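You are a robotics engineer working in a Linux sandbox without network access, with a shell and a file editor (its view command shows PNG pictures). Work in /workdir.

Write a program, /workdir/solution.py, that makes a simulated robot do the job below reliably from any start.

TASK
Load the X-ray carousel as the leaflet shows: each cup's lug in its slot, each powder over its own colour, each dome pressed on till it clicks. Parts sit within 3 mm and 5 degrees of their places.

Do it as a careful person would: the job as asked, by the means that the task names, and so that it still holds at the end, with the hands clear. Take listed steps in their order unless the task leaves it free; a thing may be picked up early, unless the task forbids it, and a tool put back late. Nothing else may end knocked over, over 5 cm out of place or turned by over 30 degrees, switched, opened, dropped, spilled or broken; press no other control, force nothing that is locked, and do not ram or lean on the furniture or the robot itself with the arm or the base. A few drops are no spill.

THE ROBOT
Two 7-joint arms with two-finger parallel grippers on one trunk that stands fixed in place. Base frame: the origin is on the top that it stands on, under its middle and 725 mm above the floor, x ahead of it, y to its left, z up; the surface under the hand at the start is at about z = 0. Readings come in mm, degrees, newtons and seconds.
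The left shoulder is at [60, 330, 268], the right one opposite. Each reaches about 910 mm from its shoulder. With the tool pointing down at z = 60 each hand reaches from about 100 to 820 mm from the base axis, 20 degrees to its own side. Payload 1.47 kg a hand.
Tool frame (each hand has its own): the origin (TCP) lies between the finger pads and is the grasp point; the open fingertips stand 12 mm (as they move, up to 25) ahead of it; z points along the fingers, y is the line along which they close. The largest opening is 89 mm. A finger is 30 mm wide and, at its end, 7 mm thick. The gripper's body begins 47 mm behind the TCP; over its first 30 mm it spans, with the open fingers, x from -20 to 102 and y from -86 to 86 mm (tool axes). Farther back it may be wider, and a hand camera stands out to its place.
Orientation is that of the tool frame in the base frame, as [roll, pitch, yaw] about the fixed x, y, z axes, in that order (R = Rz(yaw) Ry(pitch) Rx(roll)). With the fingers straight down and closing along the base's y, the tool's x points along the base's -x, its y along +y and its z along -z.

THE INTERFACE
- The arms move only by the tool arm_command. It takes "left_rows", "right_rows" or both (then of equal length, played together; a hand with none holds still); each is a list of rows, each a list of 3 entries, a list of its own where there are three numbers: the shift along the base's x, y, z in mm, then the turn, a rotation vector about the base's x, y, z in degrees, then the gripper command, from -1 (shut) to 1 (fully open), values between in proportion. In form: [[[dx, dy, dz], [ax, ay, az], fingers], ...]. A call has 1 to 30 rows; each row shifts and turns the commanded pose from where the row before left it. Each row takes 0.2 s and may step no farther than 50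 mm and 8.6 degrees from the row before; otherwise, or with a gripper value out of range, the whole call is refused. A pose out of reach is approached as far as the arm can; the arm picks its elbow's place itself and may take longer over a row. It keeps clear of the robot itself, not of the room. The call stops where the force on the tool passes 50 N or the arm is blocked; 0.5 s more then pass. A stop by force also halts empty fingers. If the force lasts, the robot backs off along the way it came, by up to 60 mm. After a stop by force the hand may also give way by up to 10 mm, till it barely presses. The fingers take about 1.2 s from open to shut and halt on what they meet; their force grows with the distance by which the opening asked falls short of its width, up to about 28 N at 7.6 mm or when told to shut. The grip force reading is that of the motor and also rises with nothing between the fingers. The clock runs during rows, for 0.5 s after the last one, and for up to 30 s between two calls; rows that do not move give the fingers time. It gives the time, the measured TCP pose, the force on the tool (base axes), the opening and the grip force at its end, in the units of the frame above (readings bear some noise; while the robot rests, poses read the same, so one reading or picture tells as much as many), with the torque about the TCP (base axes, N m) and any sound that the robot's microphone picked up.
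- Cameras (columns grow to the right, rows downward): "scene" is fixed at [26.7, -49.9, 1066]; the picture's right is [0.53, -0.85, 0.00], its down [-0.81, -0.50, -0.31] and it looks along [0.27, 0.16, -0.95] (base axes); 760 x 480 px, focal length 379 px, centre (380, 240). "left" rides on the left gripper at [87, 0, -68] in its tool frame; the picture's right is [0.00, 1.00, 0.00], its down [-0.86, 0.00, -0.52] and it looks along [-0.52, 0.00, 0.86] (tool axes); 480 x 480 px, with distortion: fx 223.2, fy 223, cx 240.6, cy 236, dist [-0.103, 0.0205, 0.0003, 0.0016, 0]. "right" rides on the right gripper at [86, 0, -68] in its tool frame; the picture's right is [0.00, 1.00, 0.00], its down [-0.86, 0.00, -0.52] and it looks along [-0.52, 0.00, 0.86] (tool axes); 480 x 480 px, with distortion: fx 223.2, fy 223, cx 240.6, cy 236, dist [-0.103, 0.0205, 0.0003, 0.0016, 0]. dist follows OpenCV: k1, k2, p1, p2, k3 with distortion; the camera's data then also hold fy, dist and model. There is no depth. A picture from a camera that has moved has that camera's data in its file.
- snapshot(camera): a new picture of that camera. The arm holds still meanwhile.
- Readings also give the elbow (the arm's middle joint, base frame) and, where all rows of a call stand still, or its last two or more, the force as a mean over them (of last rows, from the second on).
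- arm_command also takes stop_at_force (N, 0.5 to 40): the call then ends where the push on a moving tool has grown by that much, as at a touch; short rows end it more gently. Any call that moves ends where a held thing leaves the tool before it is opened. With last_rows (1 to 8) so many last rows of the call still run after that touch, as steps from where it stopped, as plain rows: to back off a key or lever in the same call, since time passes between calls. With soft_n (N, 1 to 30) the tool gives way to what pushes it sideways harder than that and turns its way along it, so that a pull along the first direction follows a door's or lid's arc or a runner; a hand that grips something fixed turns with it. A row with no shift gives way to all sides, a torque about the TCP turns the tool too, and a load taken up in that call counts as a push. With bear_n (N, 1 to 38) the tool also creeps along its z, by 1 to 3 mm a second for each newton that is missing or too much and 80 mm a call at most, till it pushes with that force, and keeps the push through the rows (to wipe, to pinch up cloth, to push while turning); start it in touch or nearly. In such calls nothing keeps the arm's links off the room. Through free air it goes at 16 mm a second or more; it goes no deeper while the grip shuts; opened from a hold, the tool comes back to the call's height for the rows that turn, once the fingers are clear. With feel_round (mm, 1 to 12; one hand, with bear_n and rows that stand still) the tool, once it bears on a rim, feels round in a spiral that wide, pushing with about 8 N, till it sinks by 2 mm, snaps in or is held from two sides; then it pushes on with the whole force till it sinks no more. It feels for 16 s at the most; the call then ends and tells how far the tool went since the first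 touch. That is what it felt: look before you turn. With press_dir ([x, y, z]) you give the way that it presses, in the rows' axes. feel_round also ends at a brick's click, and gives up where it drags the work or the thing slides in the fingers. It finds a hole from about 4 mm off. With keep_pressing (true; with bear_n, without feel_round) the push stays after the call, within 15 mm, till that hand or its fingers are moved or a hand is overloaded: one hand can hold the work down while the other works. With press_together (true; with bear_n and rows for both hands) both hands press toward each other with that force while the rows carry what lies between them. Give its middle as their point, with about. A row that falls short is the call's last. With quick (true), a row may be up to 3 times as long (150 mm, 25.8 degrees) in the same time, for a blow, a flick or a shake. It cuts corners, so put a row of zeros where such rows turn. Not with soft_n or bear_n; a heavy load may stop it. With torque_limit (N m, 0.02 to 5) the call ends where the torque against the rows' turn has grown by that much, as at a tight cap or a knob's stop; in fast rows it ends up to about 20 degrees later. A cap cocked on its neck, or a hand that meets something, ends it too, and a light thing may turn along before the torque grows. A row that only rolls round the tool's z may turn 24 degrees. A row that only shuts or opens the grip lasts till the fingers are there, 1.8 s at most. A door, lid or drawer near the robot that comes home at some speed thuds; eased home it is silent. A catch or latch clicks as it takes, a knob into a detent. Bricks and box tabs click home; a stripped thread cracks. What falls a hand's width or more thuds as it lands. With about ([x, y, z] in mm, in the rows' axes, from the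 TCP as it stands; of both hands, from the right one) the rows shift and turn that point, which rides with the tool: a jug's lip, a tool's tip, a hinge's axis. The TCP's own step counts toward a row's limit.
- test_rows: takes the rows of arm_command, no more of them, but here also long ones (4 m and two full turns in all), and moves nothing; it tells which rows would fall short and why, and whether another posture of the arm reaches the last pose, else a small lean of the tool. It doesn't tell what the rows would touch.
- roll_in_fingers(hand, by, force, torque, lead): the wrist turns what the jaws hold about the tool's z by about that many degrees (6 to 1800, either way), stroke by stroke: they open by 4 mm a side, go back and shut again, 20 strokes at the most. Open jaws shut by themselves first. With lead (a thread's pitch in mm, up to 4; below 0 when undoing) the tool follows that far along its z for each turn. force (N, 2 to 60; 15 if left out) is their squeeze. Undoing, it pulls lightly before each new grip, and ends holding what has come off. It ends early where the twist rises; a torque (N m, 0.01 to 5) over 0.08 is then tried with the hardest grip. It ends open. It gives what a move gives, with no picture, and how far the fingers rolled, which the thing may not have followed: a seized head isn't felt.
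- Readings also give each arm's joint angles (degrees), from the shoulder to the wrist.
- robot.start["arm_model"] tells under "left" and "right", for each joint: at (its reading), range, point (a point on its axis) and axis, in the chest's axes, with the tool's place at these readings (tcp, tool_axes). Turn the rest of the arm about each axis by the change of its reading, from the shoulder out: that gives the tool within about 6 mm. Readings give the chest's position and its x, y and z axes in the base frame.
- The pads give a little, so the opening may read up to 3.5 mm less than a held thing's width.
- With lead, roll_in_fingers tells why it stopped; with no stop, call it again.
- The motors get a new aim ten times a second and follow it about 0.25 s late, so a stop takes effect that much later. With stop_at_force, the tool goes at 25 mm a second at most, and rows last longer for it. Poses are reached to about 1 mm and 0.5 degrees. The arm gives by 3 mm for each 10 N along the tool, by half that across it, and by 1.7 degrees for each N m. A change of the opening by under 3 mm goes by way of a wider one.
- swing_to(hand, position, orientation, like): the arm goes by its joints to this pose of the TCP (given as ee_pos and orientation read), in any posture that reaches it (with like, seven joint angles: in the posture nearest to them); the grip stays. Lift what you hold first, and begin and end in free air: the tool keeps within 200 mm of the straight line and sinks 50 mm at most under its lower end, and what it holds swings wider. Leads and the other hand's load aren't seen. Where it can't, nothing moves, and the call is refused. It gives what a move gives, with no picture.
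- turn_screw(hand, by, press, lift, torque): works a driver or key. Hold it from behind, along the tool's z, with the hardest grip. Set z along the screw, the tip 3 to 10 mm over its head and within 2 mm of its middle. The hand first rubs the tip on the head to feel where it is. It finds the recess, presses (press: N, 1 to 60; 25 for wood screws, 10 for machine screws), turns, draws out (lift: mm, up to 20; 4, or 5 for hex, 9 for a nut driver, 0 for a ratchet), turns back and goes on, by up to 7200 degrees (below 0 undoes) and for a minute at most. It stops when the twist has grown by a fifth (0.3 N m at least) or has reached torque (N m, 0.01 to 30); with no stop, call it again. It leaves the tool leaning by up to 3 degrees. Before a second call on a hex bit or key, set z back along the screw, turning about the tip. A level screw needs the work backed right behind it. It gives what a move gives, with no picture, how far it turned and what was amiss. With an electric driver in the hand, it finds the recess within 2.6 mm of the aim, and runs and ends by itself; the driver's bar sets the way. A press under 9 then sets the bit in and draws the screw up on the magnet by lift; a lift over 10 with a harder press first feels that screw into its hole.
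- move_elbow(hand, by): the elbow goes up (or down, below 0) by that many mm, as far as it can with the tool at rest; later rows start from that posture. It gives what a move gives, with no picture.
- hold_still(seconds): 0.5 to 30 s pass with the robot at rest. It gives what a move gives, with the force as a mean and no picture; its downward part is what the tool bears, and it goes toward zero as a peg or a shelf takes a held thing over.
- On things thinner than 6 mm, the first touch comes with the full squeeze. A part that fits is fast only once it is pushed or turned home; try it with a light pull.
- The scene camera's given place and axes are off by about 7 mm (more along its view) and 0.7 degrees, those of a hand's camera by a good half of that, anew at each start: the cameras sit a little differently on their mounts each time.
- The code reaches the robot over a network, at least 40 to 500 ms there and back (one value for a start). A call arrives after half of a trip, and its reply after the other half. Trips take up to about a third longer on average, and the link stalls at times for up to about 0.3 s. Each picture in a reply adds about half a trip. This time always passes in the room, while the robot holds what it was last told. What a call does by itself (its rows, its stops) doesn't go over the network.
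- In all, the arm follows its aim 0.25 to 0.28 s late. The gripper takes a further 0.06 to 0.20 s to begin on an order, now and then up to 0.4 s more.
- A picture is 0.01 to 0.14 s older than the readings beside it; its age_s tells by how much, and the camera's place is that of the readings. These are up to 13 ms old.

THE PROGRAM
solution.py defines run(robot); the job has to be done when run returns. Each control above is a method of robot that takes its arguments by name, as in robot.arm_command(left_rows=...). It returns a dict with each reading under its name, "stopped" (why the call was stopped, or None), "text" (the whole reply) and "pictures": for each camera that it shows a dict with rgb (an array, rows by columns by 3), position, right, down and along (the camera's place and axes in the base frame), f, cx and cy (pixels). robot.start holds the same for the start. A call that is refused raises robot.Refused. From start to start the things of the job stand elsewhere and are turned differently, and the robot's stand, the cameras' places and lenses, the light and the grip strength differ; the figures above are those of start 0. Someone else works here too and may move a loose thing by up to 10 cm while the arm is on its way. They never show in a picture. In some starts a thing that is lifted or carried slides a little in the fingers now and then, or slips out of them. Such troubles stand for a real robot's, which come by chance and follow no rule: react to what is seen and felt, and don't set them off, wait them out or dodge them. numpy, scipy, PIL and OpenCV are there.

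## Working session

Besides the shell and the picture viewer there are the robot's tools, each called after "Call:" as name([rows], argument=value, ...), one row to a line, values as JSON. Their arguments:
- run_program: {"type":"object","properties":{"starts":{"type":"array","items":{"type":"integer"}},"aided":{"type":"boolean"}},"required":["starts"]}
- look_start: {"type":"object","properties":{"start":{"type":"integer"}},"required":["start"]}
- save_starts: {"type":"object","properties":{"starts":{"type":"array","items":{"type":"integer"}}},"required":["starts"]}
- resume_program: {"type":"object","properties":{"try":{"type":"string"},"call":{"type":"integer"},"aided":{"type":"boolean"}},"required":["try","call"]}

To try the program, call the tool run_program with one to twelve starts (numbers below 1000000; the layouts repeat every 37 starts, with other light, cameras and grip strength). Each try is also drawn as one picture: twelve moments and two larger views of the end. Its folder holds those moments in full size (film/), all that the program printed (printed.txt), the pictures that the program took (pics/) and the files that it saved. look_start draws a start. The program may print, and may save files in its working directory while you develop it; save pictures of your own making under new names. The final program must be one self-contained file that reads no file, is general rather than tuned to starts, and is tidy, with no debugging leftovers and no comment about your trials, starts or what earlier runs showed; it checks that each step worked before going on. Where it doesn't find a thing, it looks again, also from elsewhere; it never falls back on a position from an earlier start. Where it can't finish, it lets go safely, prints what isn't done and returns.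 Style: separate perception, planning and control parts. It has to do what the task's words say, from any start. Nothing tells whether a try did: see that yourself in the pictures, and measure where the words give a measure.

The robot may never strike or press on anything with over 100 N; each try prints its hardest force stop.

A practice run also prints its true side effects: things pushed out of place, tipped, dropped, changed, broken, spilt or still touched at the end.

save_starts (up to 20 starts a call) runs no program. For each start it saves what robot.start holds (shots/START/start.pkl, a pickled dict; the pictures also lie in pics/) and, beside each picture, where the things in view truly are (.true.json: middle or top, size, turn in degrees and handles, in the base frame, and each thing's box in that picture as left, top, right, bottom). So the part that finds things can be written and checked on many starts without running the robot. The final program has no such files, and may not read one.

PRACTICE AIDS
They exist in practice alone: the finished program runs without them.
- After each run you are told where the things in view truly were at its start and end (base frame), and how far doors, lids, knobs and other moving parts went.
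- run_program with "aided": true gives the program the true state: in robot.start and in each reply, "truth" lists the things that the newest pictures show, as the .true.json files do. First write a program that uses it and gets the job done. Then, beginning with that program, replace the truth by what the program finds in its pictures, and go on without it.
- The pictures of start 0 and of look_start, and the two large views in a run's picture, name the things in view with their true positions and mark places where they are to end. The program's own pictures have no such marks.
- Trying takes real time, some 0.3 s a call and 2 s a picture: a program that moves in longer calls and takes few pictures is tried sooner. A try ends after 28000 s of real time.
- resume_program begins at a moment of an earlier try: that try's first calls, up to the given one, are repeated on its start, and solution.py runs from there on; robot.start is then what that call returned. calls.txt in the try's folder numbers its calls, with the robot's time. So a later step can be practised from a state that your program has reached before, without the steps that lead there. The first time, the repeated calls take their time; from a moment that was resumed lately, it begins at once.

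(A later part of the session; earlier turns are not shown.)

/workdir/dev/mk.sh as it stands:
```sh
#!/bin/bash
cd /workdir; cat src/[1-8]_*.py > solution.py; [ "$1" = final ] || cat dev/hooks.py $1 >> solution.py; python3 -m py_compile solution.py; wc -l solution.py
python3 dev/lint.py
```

Call:
run_program(starts=[200,201,202,203,204,205,206,207,208,209,210,211])

```text
start 200: the program ran to its end; ended at 365 s after 230 calls; force stops 0; side effects: none; picture: runs/021_start200/film.png
truly, at the start (base frame, mm): sample carousel middle [315.0, 200.0, 19.0], turned -90.0 degrees; sample cup middle [443.0, 564.0, 11.0], turned 107.0 degrees; blue powder sample middle [443.0, 375.0, 7.0], turned -16.0 degrees; sample cup middle [298.0, 370.0, 11.0], turned 88.0 degrees; red powder sample middle [367.0, 37.0, 7.0], turned -38.0 degrees; sample cup middle [453.0, 220.0, 11.0], turned 5.0 degrees; green powder sample middle [355.0, -56.0, 7.0], turned -151.0 degrees; sample cup middle [412.0, 449.0, 11.0], turned -102.0 degrees; yellow powder sample middle [91.0, -150.0, 7.0], turned 32.0 degrees; sample dome middle [316.0, 572.0, 12.0], turned 10.0 degrees; sample dome middle [186.0, 3.0, 12.0], turned -127.0 degrees; sample dome middle [251.0, -100.0, 12.0], turned -35.0 degrees; leaflet middle [627.0, 188.0, 133.0], turned -101.0 degrees; box of nitrile gloves middle [700.0, 680.0, 33.0], turned -86.0 degrees
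truly, at the end (base frame, mm): sample carousel middle [315.0, 200.0, 19.0], turned -90.0 degrees; sample cup middle [275.0, 240.0, 23.0], turned 136.0 degrees; blue powder sample middle [353.0, 238.0, 36.0], turned -29.0 degrees; sample cup middle [356.0, 240.0, 23.0], turned 45.0 degrees; red powder sample middle [353.0, 164.0, 36.0], turned -43.0 degrees; sample cup middle [355.0, 160.0, 23.0], turned -45.0 degrees; green powder sample middle [277.0, 163.0, 36.0], turned -157.0 degrees; sample cup middle [274.0, 160.0, 23.0], turned -135.0 degrees; yellow powder sample middle [278.0, 237.0, 36.0], turned 36.0 degrees; sample dome middle [353.0, 237.0, 40.0], turned -42.0 degrees; sample dome middle [278.0, 237.0, 40.0], turned 15.0 degrees; sample dome middle [353.0, 163.0, 40.0], turned -123.0 degrees; sample dome middle [277.0, 163.0, 40.0], turned -70.0 degrees
The carousel is loaded.

start 201: the program ran to its end; ended at 477 s after 322 calls; force stops 0; side effects: none; picture: runs/021_start201/film.png
truly, at the start (base frame, mm): sample carousel middle [293.0, 131.0, 19.0], turned -135.0 degrees; sample cup middle [378.0, 263.0, 11.0], turned 130.0 degrees; blue powder sample middle [320.0, -14.0, 7.0], turned 50.0 degrees; sample cup middle [371.0, 403.0, 11.0], turned -27.0 degrees; red powder sample middle [136.0, 46.0, 7.0], turned -42.0 degrees; sample cup middle [162.0, 289.0, 11.0], turned -125.0 degrees; green powder sample middle [44.0, 162.0, 7.0], turned -150.0 degrees; sample cup middle [414.0, 200.0, 11.0], turned -40.0 degrees; yellow powder sample middle [3.0, -171.0, 7.0], turned -36.0 degrees; sample dome middle [616.0, 438.0, 12.0], turned 128.0 degrees; sample dome middle [553.0, 351.0, 12.0], turned 171.0 degrees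; sample dome middle [215.0, -29.0, 12.0], turned -124.0 degrees; sample dome middle [74.0, -56.0, 12.0], turned -163.0 degrees; leaflet middle [549.0, 7.0, 133.0], turned -133.0 degrees
truly, at the end (base frame, mm): sample carousel middle [293.0, 131.0, 19.0], turned -135.0 degrees; sample cup middle [293.0, 188.0, 23.0], turned 91.0 degrees; blue powder sample middle [346.0, 131.0, 36.0], turned 61.0 degrees; sample cup middle [293.0, 74.0, 23.0], turned -91.0 degrees; red powder sample middle [293.0, 78.0, 36.0], turned -51.0 degrees; sample cup middle [237.0, 131.0, 23.0], turned 179.0 degrees; green powder sample middle [241.0, 131.0, 36.0], turned -150.0 degrees; sample cup middle [350.0, 131.0, 23.0], turned 0.0 degrees; yellow powder sample middle [293.0, 184.0, 36.0], turned -35.0 degrees; sample dome middle [293.0, 184.0, 40.0], turned 119.0 degrees; sample dome middle [346.0, 131.0, 40.0], turned 173.0 degrees; sample dome middle [293.0, 78.0, 40.0], turned -124.0 degrees; sample dome middle [240.0, 131.0, 40.0], turned -153.0 degrees; leaflet middle [549.0, 7.0, 133.0], turned -133.0 degrees
Setback: the left hand did not get hold of the cup.
Setback: a cup is not where it was seen.
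Setback: a cup is not where it was seen.
Setback: a yellow powder is not where it was seen.
The carousel is loaded.

start 202: the program ran to its end; ended at 523 s after 298 calls; force stops 0; side effects: none; picture: runs/021_start202/film.png
truly, at the start (base frame, mm): sample carousel middle [196.0, 66.0, 19.0], turned 149.0 degrees; sample cup middle [141.0, -132.0, 11.0], turned -106.0 degrees; blue powder sample middle [277.0, -248.0, 7.0], turned 175.0 degrees; sample cup middle [198.0, 342.0, 11.0], turned -1.0 degrees; red powder sample middle [178.0, -402.0, 7.0], turned -104.0 degrees; sample cup middle [322.0, 373.0, 11.0], turned -83.0 degrees; green powder sample middle [425.0, -160.0, 7.0], turned -88.0 degrees; sample cup middle [258.0, 260.0, 11.0], turned -180.0 degrees; yellow powder sample middle [323.0, -135.0, 7.0], turned 147.0 degrees; sample dome middle [325.0, 448.0, 12.0], turned -139.0 degrees; sample dome middle [373.0, 278.0, 12.0], turned -142.0 degrees; sample dome middle [-5.0, -213.0, 12.0], turned -158.0 degrees; sample dome middle [382.0, -298.0, 12.0], turned 142.0 degrees; leaflet middle [566.0, 92.0, 133.0], turned -97.0 degrees; box of nitrile gloves middle [650.0, 530.0, 33.0], turned -86.0 degrees
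truly, at the end (base frame, mm): sample carousel middle [196.0, 66.0, 19.0], turned 149.0 degrees; sample cup middle [141.0, 52.0, 23.0], turned -167.0 degrees; blue powder sample middle [209.0, 15.0, 36.0], turned -171.0 degrees; sample cup middle [251.0, 79.0, 23.0], turned 15.0 degrees; red powder sample middle [144.0, 52.0, 36.0], turned -75.0 degrees; sample cup middle [210.0, 11.0, 23.0], turned -77.0 degrees; green powder sample middle [183.0, 117.0, 36.0], turned -94.0 degrees; sample cup middle [181.0, 121.0, 23.0], turned 103.0 degrees; yellow powder sample middle [247.0, 78.0, 36.0], turned 141.0 degrees; sample dome middle [182.0, 118.0, 40.0], turned -145.0 degrees; sample dome middle [247.0, 78.0, 40.0], turned -138.0 degrees; sample dome middle [144.0, 53.0, 40.0], turned 99.0 degrees; sample dome middle [209.0, 15.0, 40.0], turned 161.0 degrees
Setback: stopped in row 9 (right hand): the held thing left the tool.
The carousel is loaded.

start 203: the program ran to its end; ended at 494 s after 252 calls; force stops 0; side effects: none; picture: runs/021_start203/film.png
truly, at the start (base frame, mm): sample carousel middle [382.0, 176.0, 19.0], turned 45.0 degrees; sample cup middle [414.0, 513.0, 11.0], turned 180.0 degrees; blue powder sample middle [339.0, 12.0, 7.0], turned 161.0 degrees; sample cup middle [814.0, 334.0, 11.0], turned -134.0 degrees; red powder sample middle [113.0, -51.0, 7.0], turned -67.0 degrees; sample cup middle [572.0, 265.0, 11.0], turned 142.0 degrees; green powder sample middle [288.0, -144.0, 7.0], turned 97.0 degrees; sample cup middle [470.0, 428.0, 11.0], turned 38.0 degrees; yellow powder sample middle [99.0, 106.0, 7.0], turned -18.0 degrees; sample dome middle [645.0, 365.0, 12.0], turned 106.0 degrees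; sample dome middle [794.0, 499.0, 12.0], turned 63.0 degrees; sample dome middle [19.0, 167.0, 12.0], turned -47.0 degrees; sample dome middle [289.0, 69.0, 12.0], turned -69.0 degrees; leaflet middle [599.0, -4.0, 133.0], turned -129.0 degrees
truly, at the end (base frame, mm): sample carousel middle [382.0, 176.0, 19.0], turned 45.0 degrees; sample cup middle [325.0, 175.0, 23.0], turned -179.0 degrees; blue powder sample middle [329.0, 175.0, 36.0], turned 162.0 degrees; sample cup middle [383.0, 119.0, 23.0], turned -90.0 degrees; red powder sample middle [382.0, 229.0, 36.0], turned -66.0 degrees; sample cup middle [381.0, 233.0, 23.0], turned 90.0 degrees; green powder sample middle [435.0, 177.0, 36.0], turned 107.0 degrees; sample cup middle [438.0, 177.0, 23.0], turned -1.0 degrees; yellow powder sample middle [383.0, 123.0, 36.0], turned -7.0 degrees; sample dome middle [435.0, 177.0, 40.0], turned 104.0 degrees; sample dome middle [381.0, 229.0, 40.0], turned 84.0 degrees; sample dome middle [383.0, 123.0, 40.0], turned -25.0 degrees; sample dome middle [329.0, 175.0, 40.0], turned -68.0 degrees
The carousel is loaded.

start 204: the program ran to its end; ended at 494 s after 321 calls; force stops 0; side effects: none; picture: runs/021_start204/film.png
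truly, at the start (base frame, mm): sample carousel middle [331.0, 187.0, 19.0], turned -97.0 degrees; sample cup middle [282.0, 518.0, 11.0], turned 117.0 degrees; blue powder sample middle [429.0, 52.0, 7.0], turned -13.0 degrees; sample cup middle [209.0, 545.0, 11.0], turned -103.0 degrees; red powder sample middle [380.0, -274.0, 7.0], turned 13.0 degrees; sample cup middle [172.0, 685.0, 11.0], turned 115.0 degrees; green powder sample middle [291.0, 51.0, 7.0], turned 1.0 degrees; sample cup middle [337.0, 382.0, 11.0], turned 19.0 degrees; yellow powder sample middle [106.0, -89.0, 7.0], turned 30.0 degrees; sample dome middle [161.0, 264.0, 12.0], turned 171.0 degrees; sample dome middle [384.0, 538.0, 12.0], turned -99.0 degrees; sample dome middle [397.0, -39.0, 12.0], turned -105.0 degrees; sample dome middle [434.0, -161.0, 12.0], turned -99.0 degrees; leaflet middle [594.0, 131.0, 133.0], turned -88.0 degrees
truly, at the end (base frame, mm): sample carousel middle [331.0, 187.0, 19.0], turned -98.0 degrees; sample cup middle [296.0, 233.0, 23.0], turned 127.0 degrees; blue powder sample middle [373.0, 219.0, 36.0], turned -6.0 degrees; sample cup middle [286.0, 152.0, 23.0], turned -143.0 degrees; red powder sample middle [363.0, 145.0, 36.0], turned 31.0 degrees; sample cup middle [366.0, 143.0, 23.0], turned -53.0 degrees; green powder sample middle [289.0, 155.0, 36.0], turned -3.0 degrees; sample cup middle [376.0, 221.0, 23.0], turned 38.0 degrees; yellow powder sample middle [298.0, 230.0, 36.0], turned 44.0 degrees; sample dome middle [298.0, 230.0, 40.0], turned 169.0 degrees; sample dome middle [374.0, 219.0, 40.0], turned -103.0 degrees; sample dome middle [363.0, 146.0, 40.0], turned -117.0 degrees; sample dome middle [289.0, 155.0, 40.0], turned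 -92.0 degrees
Setback: the cup slipped.
Setback: stopped in row 5 (left hand): the held thing left the tool.
Setback: stopped in row 7 (left hand): the held thing left the tool.
The carousel is loaded.

start 205: the program ran to its end; ended at 542 s after 282 calls; force stops 0; side effects: none; picture: runs/021_start205/film.png
truly, at the start (base frame, mm): sample carousel middle [178.0, 55.0, 19.0], turned -87.0 degrees; sample cup middle [249.0, 283.0, 11.0], turned -155.0 degrees; blue powder sample middle [228.0, -267.0, 7.0], turned 11.0 degrees; sample cup middle [430.0, 455.0, 11.0], turned 6.0 degrees; red powder sample middle [291.0, -104.0, 7.0], turned -102.0 degrees; sample cup middle [253.0, 378.0, 11.0], turned -161.0 degrees; green powder sample middle [145.0, -235.0, 7.0], turned 87.0 degrees; sample cup middle [510.0, 349.0, 11.0], turned 100.0 degrees; yellow powder sample middle [195.0, -152.0, 7.0], turned 145.0 degrees; sample dome middle [333.0, 445.0, 12.0], turned 105.0 degrees; sample dome middle [303.0, 192.0, 12.0], turned 65.0 degrees; sample dome middle [268.0, -346.0, 12.0], turned 61.0 degrees; sample dome middle [334.0, -243.0, 12.0], turned 158.0 degrees; leaflet middle [579.0, 48.0, 133.0], turned -86.0 degrees
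truly, at the end (base frame, mm): sample carousel middle [178.0, 55.0, 19.0], turned -87.0 degrees; sample cup middle [136.0, 92.0, 23.0], turned 137.0 degrees; blue powder sample middle [214.0, 94.0, 36.0], turned 20.0 degrees; sample cup middle [220.0, 16.0, 23.0], turned -42.0 degrees; red powder sample middle [217.0, 18.0, 36.0], turned -92.0 degrees; sample cup middle [140.0, 12.0, 23.0], turned -131.0 degrees; green powder sample middle [142.0, 16.0, 36.0], turned 94.0 degrees; sample cup middle [217.0, 96.0, 23.0], turned 49.0 degrees; yellow powder sample middle [139.0, 89.0, 36.0], turned 152.0 degrees; sample dome middle [215.0, 93.0, 40.0], turned 123.0 degrees; sample dome middle [142.0, 15.0, 40.0], turned 73.0 degrees; sample dome middle [139.0, 90.0, 40.0], turned 28.0 degrees; sample dome middle [217.0, 19.0, 40.0], turned 126.0 degrees
The carousel is loaded.

start 206: the program ran to its end; ended at 611 s after 392 calls; force stops 0; side effects: none; picture: runs/021_start206/film.png
truly, at the start (base frame, mm): sample carousel middle [226.0, 35.0, 19.0], turned -89.0 degrees; sample cup middle [179.0, -135.0, 11.0], turned 155.0 degrees; blue powder sample middle [63.0, -99.0, 7.0], turned 179.0 degrees; sample cup middle [357.0, 476.0, 11.0], turned 174.0 degrees; red powder sample middle [374.0, 56.0, 7.0], turned -27.0 degrees; sample cup middle [278.0, 289.0, 11.0], turned -122.0 degrees; green powder sample middle [229.0, -358.0, 7.0], turned 111.0 degrees; sample cup middle [71.0, 142.0, 11.0], turned 179.0 degrees; yellow powder sample middle [280.0, -174.0, 7.0], turned -143.0 degrees; sample dome middle [205.0, 475.0, 12.0], turned -46.0 degrees; sample dome middle [258.0, 201.0, 12.0], turned -125.0 degrees; sample dome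 middle [225.0, -275.0, 12.0], turned 178.0 degrees; sample dome middle [301.0, -303.0, 12.0], turned 19.0 degrees; leaflet middle [528.0, 39.0, 133.0], turned -84.0 degrees; box of nitrile gloves middle [600.0, 480.0, 33.0], turned -86.0 degrees
truly, at the end (base frame, mm): sample carousel middle [226.0, 35.0, 19.0], turned -89.0 degrees; sample cup middle [185.0, 75.0, 23.0], turned 137.0 degrees; blue powder sample middle [263.0, 73.0, 36.0], turned 103.0 degrees; sample cup middle [266.0, 76.0, 23.0], turned 45.0 degrees; red powder sample middle [264.0, -2.0, 36.0], turned -22.0 degrees; sample cup middle [186.0, -5.0, 23.0], turned -134.0 degrees; green powder sample middle [189.0, -2.0, 36.0], turned 136.0 degrees; sample cup middle [267.0, -4.0, 23.0], turned -44.0 degrees; yellow powder sample middle [188.0, 73.0, 36.0], turned -132.0 degrees; sample dome middle [188.0, 73.0, 40.0], turned -80.0 degrees; sample dome middle [263.0, 73.0, 40.0], turned -119.0 degrees; sample dome middle [189.0, -2.0, 40.0], turned -175.0 degrees; sample dome middle [264.0, -2.0, 40.0], turned 26.0 degrees; box of nitrile gloves middle [600.0, 480.0, 33.0], turned -86.0 degrees
Setback: a blue powder is not where it was seen.
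Setback: the left hand did not get hold of the blue powder.
Setback: the left hand has no free way.
Setback: the left hand has no free way.
Setback: the left hand has no free way.
Setback: the dome no longer sits well in the fingers.
Setback: the dome no longer sits well in the fingers.
The carousel is loaded.

start 207: the program ran to its end; ended at 454 s after 256 calls; force stops 0; side effects: none; picture: runs/021_start207/film.png
truly, at the start (base frame, mm): sample carousel middle [331.0, 197.0, 19.0], turned -58.0 degrees; sample cup middle [413.0, 464.0, 11.0], turned 109.0 degrees; blue powder sample middle [107.0, 139.0, 7.0], turned 140.0 degrees; sample cup middle [554.0, 348.0, 11.0], turned -122.0 degrees; red powder sample middle [315.0, -220.0, 7.0], turned 89.0 degrees; sample cup middle [494.0, 294.0, 11.0], turned -122.0 degrees; green powder sample middle [269.0, -163.0, 7.0], turned 34.0 degrees; sample cup middle [523.0, 546.0, 11.0], turned -176.0 degrees; yellow powder sample middle [352.0, 5.0, 7.0], turned -53.0 degrees; sample dome middle [820.0, 464.0, 12.0], turned 173.0 degrees; sample dome middle [660.0, 415.0, 12.0], turned 74.0 degrees; sample dome middle [32.0, 93.0, 12.0], turned -78.0 degrees; sample dome middle [256.0, 9.0, 12.0], turned -127.0 degrees; leaflet middle [609.0, 65.0, 133.0], turned -135.0 degrees
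truly, at the end (base frame, mm): sample carousel middle [331.0, 197.0, 19.0], turned -58.0 degrees; sample cup middle [343.0, 252.0, 23.0], turned 78.0 degrees; blue powder sample middle [343.0, 248.0, 36.0], turned 149.0 degrees; sample cup middle [386.0, 185.0, 23.0], turned -13.0 degrees; red powder sample middle [382.0, 186.0, 36.0], turned 117.0 degrees; sample cup middle [318.0, 142.0, 23.0], turned -101.0 degrees; green powder sample middle [319.0, 146.0, 36.0], turned 52.0 degrees; sample cup middle [275.0, 210.0, 23.0], turned 169.0 degrees; yellow powder sample middle [279.0, 209.0, 36.0], turned -65.0 degrees; sample dome middle [342.0, 248.0, 40.0], turned -167.0 degrees; sample dome middle [382.0, 185.0, 40.0], turned 70.0 degrees; sample dome middle [279.0, 209.0, 40.0], turned -89.0 degrees; sample dome middle [319.0, 145.0, 40.0], turned -119.0 degrees
The carousel is loaded.

start 208: the program ran to its end; ended at 445 s after 278 calls; force stops 0; side effects: none; picture: runs/021_start208/film.png
truly, at the start (base frame, mm): sample carousel middle [225.0, -147.0, 19.0], turned -99.0 degrees; sample cup middle [117.0, 31.0, 11.0], turned 168.0 degrees; blue powder sample middle [238.0, -10.0, 7.0], turned 144.0 degrees; sample cup middle [396.0, -116.0, 11.0], turned -33.0 degrees; red powder sample middle [213.0, -412.0, 7.0], turned -112.0 degrees; sample cup middle [171.0, 135.0, 11.0], turned -153.0 degrees; green powder sample middle [317.0, -404.0, 7.0], turned 76.0 degrees; sample cup middle [211.0, 276.0, 11.0], turned 37.0 degrees; yellow powder sample middle [362.0, 32.0, 7.0], turned -168.0 degrees; sample dome middle [280.0, 399.0, 12.0], turned -102.0 degrees; sample dome middle [321.0, 230.0, 12.0], turned 52.0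 degrees; sample dome middle [477.0, -493.0, 12.0], turned -137.0 degrees; sample dome middle [330.0, -308.0, 12.0], turned -171.0 degrees; leaflet middle [627.0, -65.0, 133.0], turned -99.0 degrees
truly, at the end (base frame, mm): sample carousel middle [225.0, -147.0, 19.0], turned -98.0 degrees; sample cup middle [260.0, -193.0, 23.0], turned -53.0 degrees; blue powder sample middle [268.0, -116.0, 36.0], turned 150.0 degrees; sample cup middle [271.0, -113.0, 23.0], turned 38.0 degrees; red powder sample middle [258.0, -190.0, 36.0], turned -106.0 degrees; sample cup middle [191.0, -102.0, 23.0], turned 125.0 degrees; green powder sample middle [183.0, -179.0, 36.0], turned 92.0 degrees; sample cup middle [180.0, -182.0, 23.0], turned -143.0 degrees; yellow powder sample middle [193.0, -104.0, 36.0], turned -162.0 degrees; sample dome middle [183.0, -179.0, 40.0], turned -145.0 degrees; sample dome middle [193.0, -105.0, 40.0], turned 35.0 degrees; sample dome middle [268.0, -116.0, 40.0], turned -121.0 degrees; sample dome middle [257.0, -190.0, 40.0], turned 167.0 degrees
Setback: a cup is not where it was seen.
Setback: the right hand did not get hold of the dome.
The carousel is loaded.

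start 209: the program ran to its end; ended at 462 s after 303 calls; force stops 0; side effects: none; picture: runs/021_start209/film.png
truly, at the start (base frame, mm): sample carousel middle [269.0, 257.0, 19.0], turned -90.0 degrees; sample cup middle [53.0, 450.0, 11.0], turned 1.0 degrees; blue powder sample middle [332.0, 120.0, 7.0], turned -8.0 degrees; sample cup middle [110.0, 626.0, 11.0], turned 89.0 degrees; red powder sample middle [259.0, 43.0, 7.0], turned 89.0 degrees; sample cup middle [349.0, 421.0, 11.0], turned -23.0 degrees; green powder sample middle [298.0, -44.0, 7.0], turned -21.0 degrees; sample cup middle [291.0, 502.0, 11.0], turned 155.0 degrees; yellow powder sample middle [364.0, -66.0, 7.0], turned -139.0 degrees; sample dome middle [211.0, 401.0, 12.0], turned 96.0 degrees; sample dome middle [413.0, 573.0, 12.0], turned -159.0 degrees; sample dome middle [441.0, -135.0, 12.0], turned -174.0 degrees; sample dome middle [239.0, -156.0, 12.0], turned -56.0 degrees; leaflet middle [550.0, 227.0, 133.0], turned -84.0 degrees
truly, at the end (base frame, mm): sample carousel middle [269.0, 257.0, 19.0], turned -90.0 degrees; sample cup middle [228.0, 297.0, 23.0], turned 135.0 degrees; blue powder sample middle [306.0, 295.0, 36.0], turned -23.0 degrees; sample cup middle [229.0, 218.0, 23.0], turned -135.0 degrees; red powder sample middle [306.0, 220.0, 36.0], turned 84.0 degrees; sample cup middle [309.0, 217.0, 23.0], turned -44.0 degrees; green powder sample middle [232.0, 221.0, 36.0], turned -26.0 degrees; sample cup middle [309.0, 298.0, 23.0], turned 45.0 degrees; yellow powder sample middle [231.0, 295.0, 36.0], turned -134.0 degrees; sample dome middle [231.0, 294.0, 40.0], turned 91.0 degrees; sample dome middle [307.0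, 295.0, 40.0], turned -168.0 degrees; sample dome middle [306.0, 220.0, 40.0], turned -179.0 degrees; sample dome middle [232.0, 220.0, 40.0], turned -70.0 degrees
Setback: the left hand has no free way.
Setback: the left hand did not get hold of the dome.
The carousel is loaded.

start 210: the program ran to its end; ended at 480 s after 326 calls; force stops 0; side effects: none; picture: runs/021_start210/film.png
truly, at the start (base frame, mm): sample carousel middle [315.0, 200.0, 19.0], turned -90.0 degrees; sample cup middle [336.0, 619.0, 11.0], turned 104.0 degrees; blue powder sample middle [442.0, 278.0, 7.0], turned -82.0 degrees; sample cup middle [346.0, 372.0, 11.0], turned -47.0 degrees; red powder sample middle [463.0, 165.0, 7.0], turned -123.0 degrees; sample cup middle [462.0, 621.0, 11.0], turned -61.0 degrees; green powder sample middle [400.0, 71.0, 7.0], turned 65.0 degrees; sample cup middle [93.0, 485.0, 11.0], turned -172.0 degrees; yellow powder sample middle [277.0, 73.0, 7.0], turned -170.0 degrees; sample dome middle [455.0, 451.0, 12.0], turned -96.0 degrees; sample dome middle [153.0, 412.0, 12.0], turned 82.0 degrees; sample dome middle [168.0, 20.0, 12.0], turned 126.0 degrees; sample dome middle [136.0, 240.0, 12.0], turned -49.0 degrees; leaflet middle [626.0, 126.0, 133.0], turned -97.0 degrees
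truly, at the end (base frame, mm): sample carousel middle [315.0, 200.0, 19.0], turned -90.0 degrees; sample cup middle [355.0, 240.0, 23.0], turned 44.0 degrees; blue powder sample middle [353.0, 237.0, 36.0], turned -87.0 degrees; sample cup middle [355.0, 160.0, 23.0], turned -45.0 degrees; red powder sample middle [353.0, 163.0, 36.0], turned -117.0 degrees; sample cup middle [274.0, 160.0, 23.0], turned -135.0 degrees; green powder sample middle [277.0, 163.0, 36.0], turned 61.0 degrees; sample cup middle [275.0, 241.0, 23.0], turned 135.0 degrees; yellow powder sample middle [277.0, 238.0, 36.0], turned -165.0 degrees; sample dome middle [352.0, 238.0, 40.0], turned -81.0 degrees; sample dome middle [277.0, 163.0, 40.0], turned 68.0 degrees; sample dome middle [353.0, 163.0, 40.0], turned 132.0 degrees; sample dome middle [277.0, 238.0, 40.0], turned -44.0 degrees
Setback: what the left hand holds does not look like a red powder.
Setback: the left hand did not get hold of the yellow powder.
Setback: what the right hand holds does not look like a red powder.
Setback: what the right hand holds does not look like a red powder.
Setback: what the left hand holds does not look like a red powder.
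The carousel is loaded.

start 211: the program ran to its end; ended at 1217 s after 718 calls; force stops 0; side effects: none; picture: runs/021_start211/film.png
truly, at the start (base frame, mm): sample carousel middle [239.0, -269.0, 19.0], turned 101.0 degrees; sample cup middle [227.0, -77.0, 11.0], turned -74.0 degrees; blue powder sample middle [191.0, -506.0, 7.0], turned 156.0 degrees; sample cup middle [470.0, 96.0, 11.0], turned 87.0 degrees; red powder sample middle [59.0, -712.0, 7.0], turned 68.0 degrees; sample cup middle [101.0, 167.0, 11.0], turned 155.0 degrees; green powder sample middle [346.0, -487.0, 7.0], turned 70.0 degrees; sample cup middle [80.0, -138.0, 11.0], turned -94.0 degrees; yellow powder sample middle [74.0, -582.0, 7.0], turned 147.0 degrees; sample dome middle [156.0, -40.0, 12.0], turned 79.0 degrees; sample dome middle [298.0, -76.0, 12.0], turned -8.0 degrees; sample dome middle [255.0, -565.0, 12.0], turned -157.0 degrees; sample dome middle [275.0, -444.0, 12.0], turned -10.0 degrees; leaflet middle [485.0, -295.0, 133.0], turned -89.0 degrees; box of nitrile gloves middle [600.0, 180.0, 33.0], turned -86.0 degrees
truly, at the end (base frame, mm): sample carousel middle [238.0, -270.0, 19.0], turned 102.0 degrees; sample cup middle [285.0, -301.0, 23.0], turned -32.0 degrees; blue powder sample middle [191.0, -506.0, 7.0], turned 156.0 degrees; sample cup middle [225.0, 47.0, 11.0], turned -104.0 degrees; red powder sample middle [59.0, -712.0, 7.0], turned 68.0 degrees; sample cup middle [191.0, -238.0, 23.0], turned 146.0 degrees; green powder sample middle [346.0, -487.0, 7.0], turned 70.0 degrees; sample cup middle [269.0, -223.0, 23.0], turned 56.0 degrees; yellow powder sample middle [74.0, -582.0, 7.0], turned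 147.0 degrees; sample dome middle [156.0, -40.0, 12.0], turned 79.0 degrees; sample dome middle [298.0, -76.0, 12.0], turned -8.0 degrees; sample dome middle [255.0, -565.0, 12.0], turned -157.0 degrees; sample dome middle [275.0, -444.0, 12.0], turned -10.0 degrees; box of nitrile gloves middle [600.0, 180.0, 33.0], turned -86.0 degrees
Setback: the cup slipped.
Setback: stopped in row 8 (left hand): the held thing left the tool.
Setback: the left hand has no free way.
Setback: the left hand has no free way.
Setback: the left hand has no free way.
Setback: the left hand fell short.
Setback: the left hand has no free way.
Setback: the left hand has no free way.
Setback: the left hand has no free way.
Setback: the left hand has no free way.
Setback: the left hand has no free way.
Setback: the left hand has no free way.
Setback: the left hand has no free way.
Setback: the left hand has no free way.
Setback: the left hand has no free way.
Setback: the left hand has no free way.
Setback: the left hand has no free way.
Setback: the left hand has no free way.
Setback: the left hand has no free way.
Setback: the left hand has no free way.
Setback: the left hand has no free way.
Setback: the left hand has no free way.
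Setback: the left hand has no free way.
Setback: the left hand has no free way.
Setback: the left hand has no free way.
Setback: the left hand has no free way.
Stopping: not every cup could be put in its place.
Not done: the powder at red, the dome at red, the cup at blue, the powder at blue, the dome at blue, the powder at yellow, the dome at yellow, the powder at green, the dome at green.
```

View /workdir/runs/021_start211/film.png

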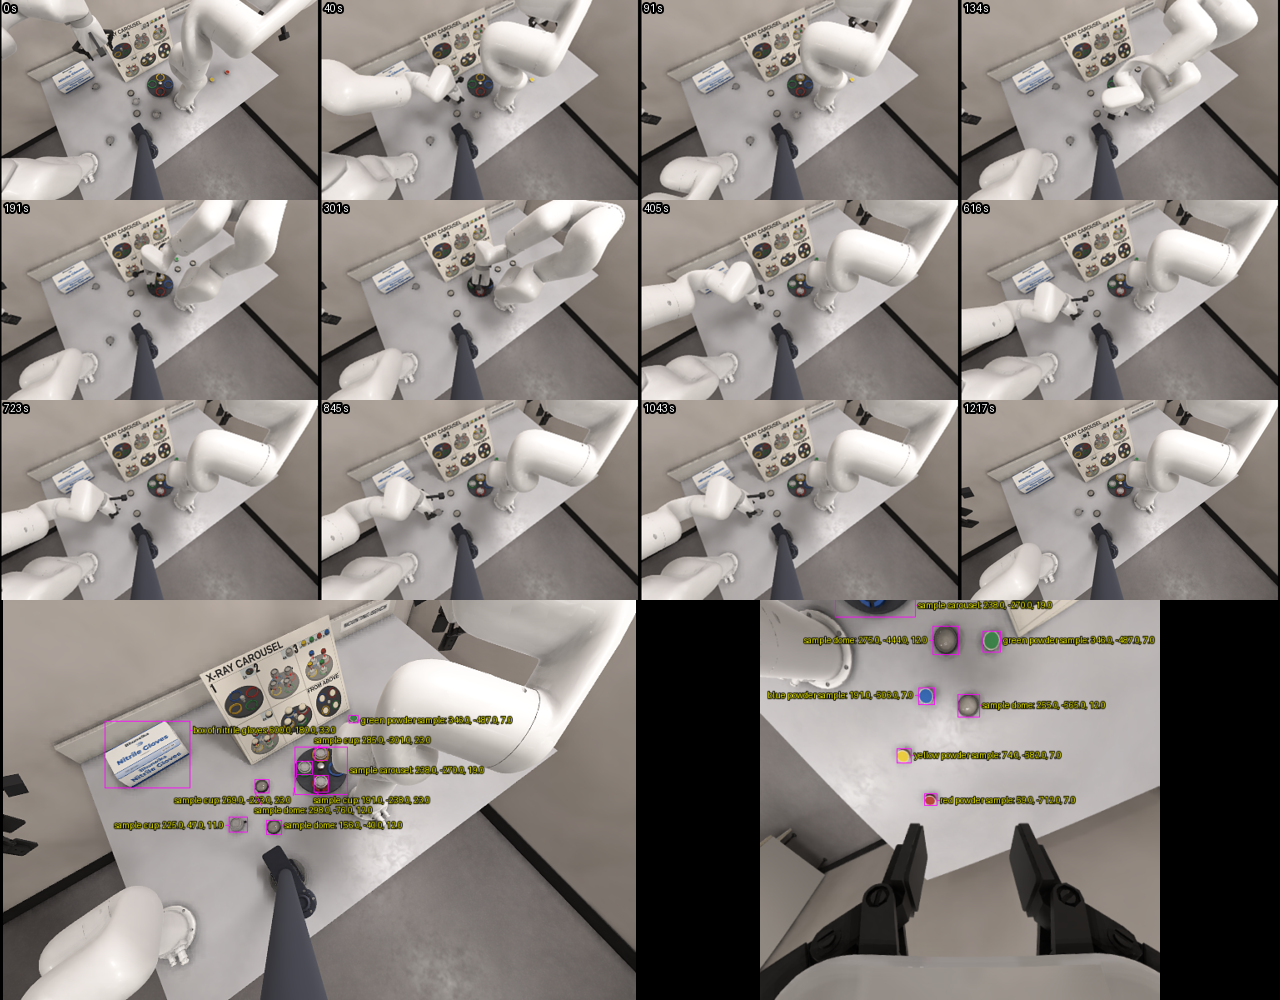

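```bash
cd /workdir; ls runs/021_start211 runs/021_start211/pics | head -120; cut -c1-220 runs/021_start211/calls.txt | grep -v test_rows | head -150; cat dev/hooks.py
```

```text
runs/021_start211:
calls.txt
film
film.png
pics
printed.txt
solution.py

runs/021_start211/pics:
000_left.json
000_left.png
000_right.json
000_right.png
000_scene.json
000_scene.png
007_left.json
007_left.png
012_left.json
012_left.png
017_left.json
017_left.png
021_left.json
021_left.png
028_left.json
028_left.png
033_left.json
033_left.png
050_left.json
050_left.png
055_left.json
055_left.png
065_right.json
065_right.png
069_right.json
069_right.png
074_right.json
074_right.png
079_right.json
079_right.png
086_right.json
086_right.png
093_right.json
093_right.png
099_right.json
099_right.png
108_right.json
108_right.png
112_right.json
112_right.png
119_right.json
119_right.png
123_right.json
123_right.png
133_right.json
133_right.png
136_right.json
136_right.png
143_right.json
143_right.png
149_right.json
149_right.png
163_right.json
163_right.png
179_right.json
179_right.png
194_right.json
194_right.png
197_right.json
197_right.png
198_scene.json
198_scene.png
205_left.json
205_left.png
209_left.json
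209_left.png
212_left.json
212_left.png
216_left.json
216_left.png
222_left.json
222_left.png
230_left.json
230_left.png
233_left.json
233_left.png
240_left.json
240_left.png
244_left.json
244_left.png
253_left.json
253_left.png
259_left.json
259_left.png
264_left.json
264_left.png
272_left.json
272_left.png
275_left.json
275_left.png
281_left.json
281_left.png
287_left.json
287_left.png
294_left.json
294_left.png
297_left.json
297_left.png
304_left.json
304_left.png
309_left.json
309_left.png
316_left.json
316_left.png
319_left.json
319_left.png
326_left.json
326_left.png
333_left.json
333_left.png
341_left.json
2 10.4 s arm_command
4 13.8 s arm_command
5 14.2 s snapshot
8 21.0 s arm_command
9 21.4 s snapshot
11 27.1 s arm_command
12 28.3 s move_elbow
13 28.6 s snapshot
15 34.7 s arm_command
16 35.1 s snapshot
18 38.8 s arm_command
19 40.4 s arm_command
20 42.8 s arm_command
21 44.6 s arm_command
22 45.0 s snapshot
23 47.1 s arm_command
25 51.0 s arm_command
26 51.3 s snapshot
27 55.0 s arm_command
28 56.5 s arm_command
29 58.9 s arm_command
30 60.3 s arm_command
31 62.4 s arm_command
32 63.9 s arm_command
33 66.3 s arm_command
34 67.8 s arm_command
35 70.0 s arm_command
36 71.7 s arm_command
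38 73.6 s arm_command
39 74.0 s snapshot
40 78.3 s arm_command
41 79.9 s arm_command
42 82.0 s arm_command
43 82.3 s snapshot
45 90.6 s arm_command
46 92.3 s move_elbow
48 97.2 s arm_command
49 98.7 s move_elbow
50 99.0 s snapshot
52 104.7 s arm_command
53 105.1 s snapshot
55 111.0 s arm_command
56 112.1 s move_elbow
57 112.5 s snapshot
59 120.7 s arm_command
60 122.4 s move_elbow
61 122.7 s snapshot
63 125.9 s arm_command
64 127.7 s arm_command
65 130.2 s arm_command
66 132.0 s arm_command
67 132.4 s snapshot
68 134.4 s arm_command
70 141.1 s arm_command
71 142.7 s move_elbow
72 143.3 s snapshot
73 146.3 s arm_command
74 148.0 s arm_command
76 150.6 s arm_command
77 151.0 s snapshot
78 153.7 s arm_command
80 155.7 s arm_command
81 160.0 s arm_command
82 161.6 s arm_command
83 163.7 s arm_command
84 165.5 s arm_command
85 165.9 s snapshot
87 171.2 s arm_command
88 171.6 s snapshot
90 175.5 s arm_command
91 177.1 s arm_command
92 179.6 s arm_command
93 181.9 s arm_command
94 182.3 s snapshot
95 184.4 s arm_command
97 186.9 s arm_command
98 187.2 s snapshot
99 190.6 s arm_command
100 192.0 s arm_command
101 194.2 s arm_command
102 195.7 s arm_command
103 198.5 s arm_command
104 200.2 s arm_command
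105 202.3 s arm_command
106 202.6 s snapshot
108 209.3 s arm_command
109 209.6 s snapshot
111 212.5 s arm_command
112 214.3 s arm_command
113 216.7 s arm_command
114 218.6 s arm_command
115 218.9 s snapshot
116 220.9 s arm_command
118 225.6 s arm_command
119 227.1 s move_elbow
120 227.4 s snapshot
121 230.8 s arm_command
122 232.2 s arm_command
123 234.2 s arm_command
124 235.6 s arm_command
125 237.9 s arm_command
126 239.3 s arm_command
127 241.2 s arm_command
128 242.7 s arm_command
129 244.8 s arm_command
130 246.5 s arm_command
132 248.4 s arm_command
133 248.8 s snapshot
134 252.5 s arm_command
135 253.9 s arm_command
136 256.4 s arm_command
137 257.8 s arm_command
138 260.3 s arm_command
139 261.8 s arm_command
140 264.2 s arm_command
141 265.7 s arm_command
142 267.9 s arm_command
143 269.6 s arm_command
145 271.4 s arm_command
146 272.5 s move_elbow
147 272.8 s snapshot
148 276.5 s arm_command
149 277.9 s arm_command
150 280.4 s arm_command
151 281.9 s arm_command
152 284.5 s arm_command
153 286.1 s arm_command
154 288.0 s arm_command
155 289.7 s arm_command
156 291.9 s arm_command
157 299.4 s arm_command
158 301.0 s arm_command
159 303.2 s arm_command
160 303.5 s snapshot
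162 308.8 s arm_command
163 309.1 s snapshot
164 310.2 s snapshot
166 315.8 s arm_command
167 317.4 s move_elbow
168 319.3 s arm_command
170 324.6 s arm_command
171 325.0 s snapshot
173 331.7 s arm_command
174 332.0 s snapshot
176 338.4 s arm_command
177 338.8 s snapshot
179 347.4 s arm_command
180 347.8 s snapshot
182 351.0 s arm_command
183 352.6 s arm_command


# ---------------- development hooks (not part of the final program) ----------------
import pickle as _pk, time as _tm, traceback as _tb
np.set_printoptions(suppress=True, precision=1, linewidth=220)
_LOG = open('log.txt', 'w'); _REC = []
def _log(*a): print(*a, file=_LOG, flush=True)
class _Spy:
    def __init__(s, r): s.r = r; s.start = r.start; s.Refused = r.Refused; s.n = 0; s.last = r.start; s.truth = None
    def __getattr__(s, name):
        f = getattr(s.r, name)
        def g(**k):
            s.n += 1; r = f(**k)
            if name == 'snapshot':
                s.truth = r.get('truth'); j = s.job
                _REC.append(dict(n=s.n, cam=k['camera'], pic=r['pictures'][k['camera']], read={'truth': s.truth}, last={a: b for a, b in s.last.items() if a not in ('pictures', 'arm_model')},
                    tag=[f.name for f in _tb.extract_stack() if f.name in vars(Job)], mount=j.cameras.mounts.get(k['camera']), cal=k['camera'] in j.cameras.calibrated, grip=j.grip, held=j.held and (j.held.shape.name, j.held.colour),
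                    loaded=dict(j.world.loaded), carousel=j.world.carousel, leaflet=j.world.leaflet))
                _log(f'   #{s.n} snap {len(_REC)-1} {k["camera"]}')
            elif name == 'test_rows':
                if 'every row' not in r['text']: _log(f'   #{s.n} TEST', r['text'][:330].replace('\n', ' '))
            else:
                h = k.get('hand') or ('left' if 'left_rows' in k else 'right'); s.last = r
                _log(f'   #{s.n} t{r["t"]} {name[:5]} {h[0]} n{len(k.get(h+"_rows", []))}', {a: b for a, b in k.items() if a in ('stop_at_force', 'bear_n', 'feel_round', 'soft_n')} or '', np.array(r[h+'_ee_pos']), np.array(r[h+'_orientation']), 'F', np.array(r[h+'_force']), 'gap', r[h+'_finger_gap'],
                     'J', np.round(r[h+'_joint angles']).astype(int), ('STOP ' + r['stopped'][:90]) if r['stopped'] else '', ('HEARD ' + str(r['heard'])) if r.get('heard') else '', _held(s.job, r, h))
            return r
        return g
def _p(T): return f'{origin(T)} yaw {yaw_of(T):.1f} tilt {min(tilt_of(T),180-tilt_of(T)):.1f}'
def _g(T): return f'{np.round(origin(T),2).tolist()} pitch {np.degrees(np.arcsin(T[0,2])):.1f} spin {yaw_of(T):.1f}'
def _true(spy, T):
    if not spy.truth: return ''
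    t = min([t for t in spy.truth if 'sample' in t['name'] and 'carou' not in t['name']] or spy.truth, key=lambda t: length(np.array(t['centre']) - origin(T) - [0, 0, 10]))
    c = np.array([*t['centre'][:2], t['foot_top_z'][0]]) - (4 * direction(t['yaw']) if 'cup' in t['name'] else 0)
    return f"| TRUE {t['name']} err {origin(T)-c} yaw {t['yaw']} tilt {t['tilt']}"
def _held(j, r, h):
    if not (j.held and r.get('truth')): return ''
    T = frame(r[h+'_ee_pos']); T[:3,:3] = Rotation.from_euler('xyz', r[h+'_orientation'], degrees=True).as_matrix(); P = T @ j.grip
    mid = apply(P, np.array([[4 * (j.held.shape is CUP), 0, j.held.shape.height / 2]]))[0]
    t = min(r['truth'], key=lambda t: length(np.array(t['centre']) - mid))
    return f"HELD d{(np.array(t['centre']) - mid) @ T[:3,:3]} yaw {wrap(t['yaw'] - yaw_of(P)):.0f} tilt {t['tilt']}"
def _wrap(cls, name, pre=None, post=None):
    f = getattr(cls, name)
    def g(self, *a, **k):
        if pre: _log(name, pre(self, *a, **k))
        try: r = f(self, *a, **k)
        except Setback as e:
            if not hasattr(e, 'seen'): _log('SETBACK in', name, e); e.seen = 1
            raise
        if post: _log(' ', name, '->', post(self, r, *a, **k))
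        return r
    setattr(cls, name, g)
def _parts(w): return ' '.join(f"{str(p)[0]}{p.shape.name[0] if p.colour else ''}{origin(p.pose)[:2 if p.pose[2,3]<1 else 3].round().astype(int).tolist()}e{p.error:.0f}s{p.score*10:.0f}{'L'*int(p.lug_seen)}".replace(' ', '') for p in w.parts)
_wrap(Job, 'survey', None, lambda j, r: _p(j.world.leaflet) + _parts(j.world))
_wrap(Job, 'search', lambda j: '', lambda j, r: _parts(j.world))
_wrap(Job, 'calibrate', lambda j: j.hand, lambda j, r: f'{origin(j.cameras.mounts[j.hand])} {_p(j.world.carousel)}')
_wrap(Job, 'reach_for', lambda j, h, p: f'=========== {h} {p} {_p(p.pose)} real {_tm.time()-_T0:.0f} | {_parts(j.world)}', lambda j, g, h, p: f'{g.station or "RELAY"} cost {g.cost:.0f} {_p(p.pose)} tool {to_polar(h, g.tool)} {_true(j.robot, p.pose)}')
_wrap(Job, 'pick', None, lambda j, r, g: _g(j.grip))
_wrap(Job, 'check_grip', None, lambda j, r, v: f'{r} ' + _g(j.grip) + _true(j.robot, j.arms[j.hand].tool @ j.grip))
_wrap(Job, 'insert', lambda j, s, *a, **k: f'{s} {a} carousel {_p(j.world.carousel)}', lambda j, r, *a, **k: r)
_wrap(Arms, 'touch_down', None, lambda a, r, h, g, **k: f'off {origin(a[h].tool)-origin(g)}')
for _n in ('recover', 'rest', 'seek_lost', 'leave', 'examine'): _wrap(Job, _n, lambda j, *a, **k: j.hand)
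for _n in ('seat', 'travel', 'choose', 'load'): _wrap(Job, _n)
_fl = find_lying
def find_lying(views, world, part, centre, reach):
    P, sc = _fl(views, world, part, centre, reach)
    _REC[-1]['lying'] = (part.shape.name, part.colour, centre, reach, [(p.shape.name, p.pose, p.colour) for p in world.parts], world.carousel)
    if P is not None: _log('LYING', len(views), part, _p(P), f'score {sc:.2f}', _true(_SPY, P))
    return P, sc
_run = run
def run(robot):
    global _T0, _SPY
    _T0 = _tm.time(); _SPY = spy = _Spy(robot); init = Job.__init__
    def hook(self, r): init(self, r); spy.job = self
    Job.__init__ = hook
    try: _run(spy)
    except Exception: _log(_tb.format_exc()); print('CRASH', _tb.format_exc()[-300:])
    finally: _pk.dump(_REC, open('shots.pkl', 'wb')); _log('END real', _tm.time() - _T0)
```

```bash
cd /workdir && awk '{printf "%s:%s:%s ", $1,int($2),substr($4,1,4)} END{print ""}' runs/021_start211/calls.txt | cut -c1900-7000; dev/mk.sh
```

```text
303:arm_ 160:303:snap 161:305:test 162:308:arm_ 163:309:snap 164:310:snap 165:312:test 166:315:arm_ 167:317:move 168:319:arm_ 169:319:test 170:324:arm_ 171:325:snap 172:327:test 173:331:arm_ 174:332:snap 175:333:test 176:338:arm_ 177:338:snap 178:344:test 179:347:arm_ 180:347:snap 181:349:test 182:351:arm_ 183:352:arm_ 184:355:arm_ 185:357:arm_ 186:358:snap 187:360:arm_ 188:360:test 189:363:arm_ 190:365:arm_ 191:366:arm_ 192:368:arm_ 193:369:snap 194:371:test 195:373:arm_ 196:373:snap 197:375:test 198:376:arm_ 199:378:arm_ 200:381:arm_ 201:383:arm_ 202:384:snap 203:386:arm_ 204:386:test 205:389:arm_ 206:389:snap 207:391:test 208:392:arm_ 209:397:arm_ 210:398:arm_ 211:400:arm_ 212:401:test 213:405:arm_ 214:405:snap 215:406:test 216:408:arm_ 217:409:arm_ 218:412:arm_ 219:414:arm_ 220:414:snap 221:416:arm_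 222:417:test 223:417:test 224:419:arm_ 225:419:snap 226:421:test 227:422:arm_ 228:427:arm_ 229:428:arm_ 230:430:arm_ 231:432:arm_ 232:433:snap 233:434:test 234:436:arm_ 235:436:snap 236:438:test 237:439:arm_ 238:441:arm_ 239:443:arm_ 240:445:arm_ 241:445:snap 242:448:arm_ 243:448:test 244:449:test 245:450:arm_ 246:450:snap 247:452:test 248:453:arm_ 249:458:arm_ 250:459:arm_ 251:461:arm_ 252:463:arm_ 253:463:snap 254:465:test 255:467:arm_ 256:467:snap 257:469:test 258:470:arm_ 259:472:arm_ 260:474:arm_ 261:476:arm_ 262:477:snap 263:479:arm_ 264:479:test 265:480:test 266:481:arm_ 267:482:snap 268:483:test 269:485:arm_ 270:489:arm_ 271:491:arm_ 272:493:arm_ 273:495:arm_ 274:495:snap 275:497:test 276:499:arm_ 277:499:snap 278:500:test 279:502:arm_ 280:503:arm_ 281:506:arm_ 282:508:arm_ 283:508:snap 284:510:arm_ 285:511:test 286:518:arm_ 287:519:arm_ 288:519:test 289:523:arm_ 290:523:snap 291:525:test 292:527:arm_ 293:532:arm_ 294:533:arm_ 295:535:arm_ 296:537:arm_ 297:538:snap 298:540:test 299:542:arm_ 300:542:snap 301:544:test 302:546:arm_ 303:548:arm_ 304:550:arm_ 305:552:arm_ 306:553:snap 307:555:arm_ 308:555:test 309:556:test 310:557:arm_ 311:558:snap 312:560:test 313:561:arm_ 314:566:arm_ 315:567:arm_ 316:569:arm_ 317:571:arm_ 318:571:snap 319:574:test 320:575:arm_ 321:576:snap 322:578:test 323:580:arm_ 324:582:arm_ 325:584:arm_ 326:587:arm_ 327:587:snap 328:589:arm_ 329:589:test 330:590:test 331:592:arm_ 332:592:snap 333:594:test 334:595:arm_ 335:600:arm_ 336:601:arm_ 337:603:arm_ 338:605:arm_ 339:606:snap 340:608:test 341:610:arm_ 342:610:snap 343:612:test 344:614:arm_ 345:615:arm_ 346:618:arm_ 347:620:arm_ 348:620:snap 349:622:arm_ 350:623:test 351:623:test 352:625:arm_ 353:625:snap 354:627:test 355:628:arm_ 356:633:arm_ 357:634:arm_ 358:636:arm_ 359:638:arm_ 360:639:snap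 361:641:test 362:643:arm_ 363:643:snap 364:645:test 365:647:arm_ 366:649:arm_ 367:651:arm_ 368:653:arm_ 369:654:snap 370:656:arm_ 371:656:test 372:657:test 373:658:arm_ 374:659:snap 375:661:test 376:662:arm_ 377:667:arm_ 378:668:arm_ 379:670:arm_ 380:672:arm_ 381:672:snap 382:675:test 383:676:arm_ 384:677:snap 385:679:test 386:680:arm_ 387:682:arm_ 388:685:arm_ 389:687:arm_ 390:687:snap 391:689:arm_ 392:690:test 393:690:test 394:692:arm_ 395:692:snap 396:694:test 397:696:arm_ 398:700:arm_ 399:702:arm_ 400:704:arm_ 401:706:arm_ 402:706:snap 403:709:test 404:710:arm_ 405:711:snap 406:713:test 407:715:arm_ 408:716:arm_ 409:719:arm_ 410:720:arm_ 411:721:snap 412:723:arm_ 413:723:test 414:724:test 415:725:arm_ 416:726:snap 417:728:test 418:729:arm_ 419:734:arm_ 420:736:arm_ 421:738:arm_ 422:740:arm_ 423:740:snap 424:743:test 425:744:arm_ 426:745:snap 427:747:test 428:749:arm_ 429:750:arm_ 430:753:arm_ 431:755:arm_ 432:755:snap 433:757:arm_ 434:758:test 435:758:test 436:760:arm_ 437:760:snap 438:762:test 439:763:arm_ 440:768:arm_ 441:769:arm_ 442:771:arm_ 443:773:arm_ 444:774:snap 445:776:test 446:778:arm_ 447:778:snap 448:781:test 449:782:arm_ 450:784:arm_ 451:787:arm_ 452:789:arm_ 453:789:snap 454:791:arm_ 455:791:test 456:792:test 457:793:arm_ 458:794:snap 459:796:test 460:797:arm_ 461:802:arm_ 462:803:arm_ 463:805:arm_ 464:807:arm_ 465:808:snap 466:810:test 467:812:arm_ 468:812:snap 469:815:test 470:816:arm_ 471:818:arm_ 472:821:arm_ 473:822:arm_ 474:823:snap 475:825:arm_ 476:825:test 477:826:test 478:827:arm_ 479:828:snap 480:830:test 481:831:arm_ 482:836:arm_ 483:837:arm_ 484:839:arm_ 485:841:arm_ 486:842:snap 487:845:test 488:846:arm_ 489:847:snap 490:849:test 491:851:arm_ 492:852:arm_ 493:855:arm_ 494:857:arm_ 495:857:snap 496:859:arm_ 497:860:test 498:861:test 499:862:arm_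 500:862:snap 501:864:test 502:866:arm_ 503:870:arm_ 504:872:arm_ 505:874:arm_ 506:876:arm_ 507:876:snap 508:879:test 509:881:arm_ 510:881:snap 511:884:test 512:885:arm_ 513:887:arm_ 514:889:arm_ 515:891:arm_ 516:891:snap 517:893:arm_ 518:894:test 519:895:test 520:896:arm_ 521:896:snap 522:898:test 523:900:arm_ 524:904:arm_ 525:906:arm_ 526:908:arm_ 527:910:arm_ 528:910:snap 529:913:test 530:914:arm_ 531:914:snap 532:917:test 533:918:arm_ 534:920:arm_ 535:922:arm_ 536:924:arm_ 537:925:snap 538:927:arm_ 539:927:test 540:928:test 541:929:arm_ 542:930:snap 543:932:test 544:933:arm_ 545:938:arm_ 546:939:arm_ 547:941:arm_ 548:943:arm_ 549:944:snap 550:946:test 551:948:a
2054 solution.py
long lines: []
```

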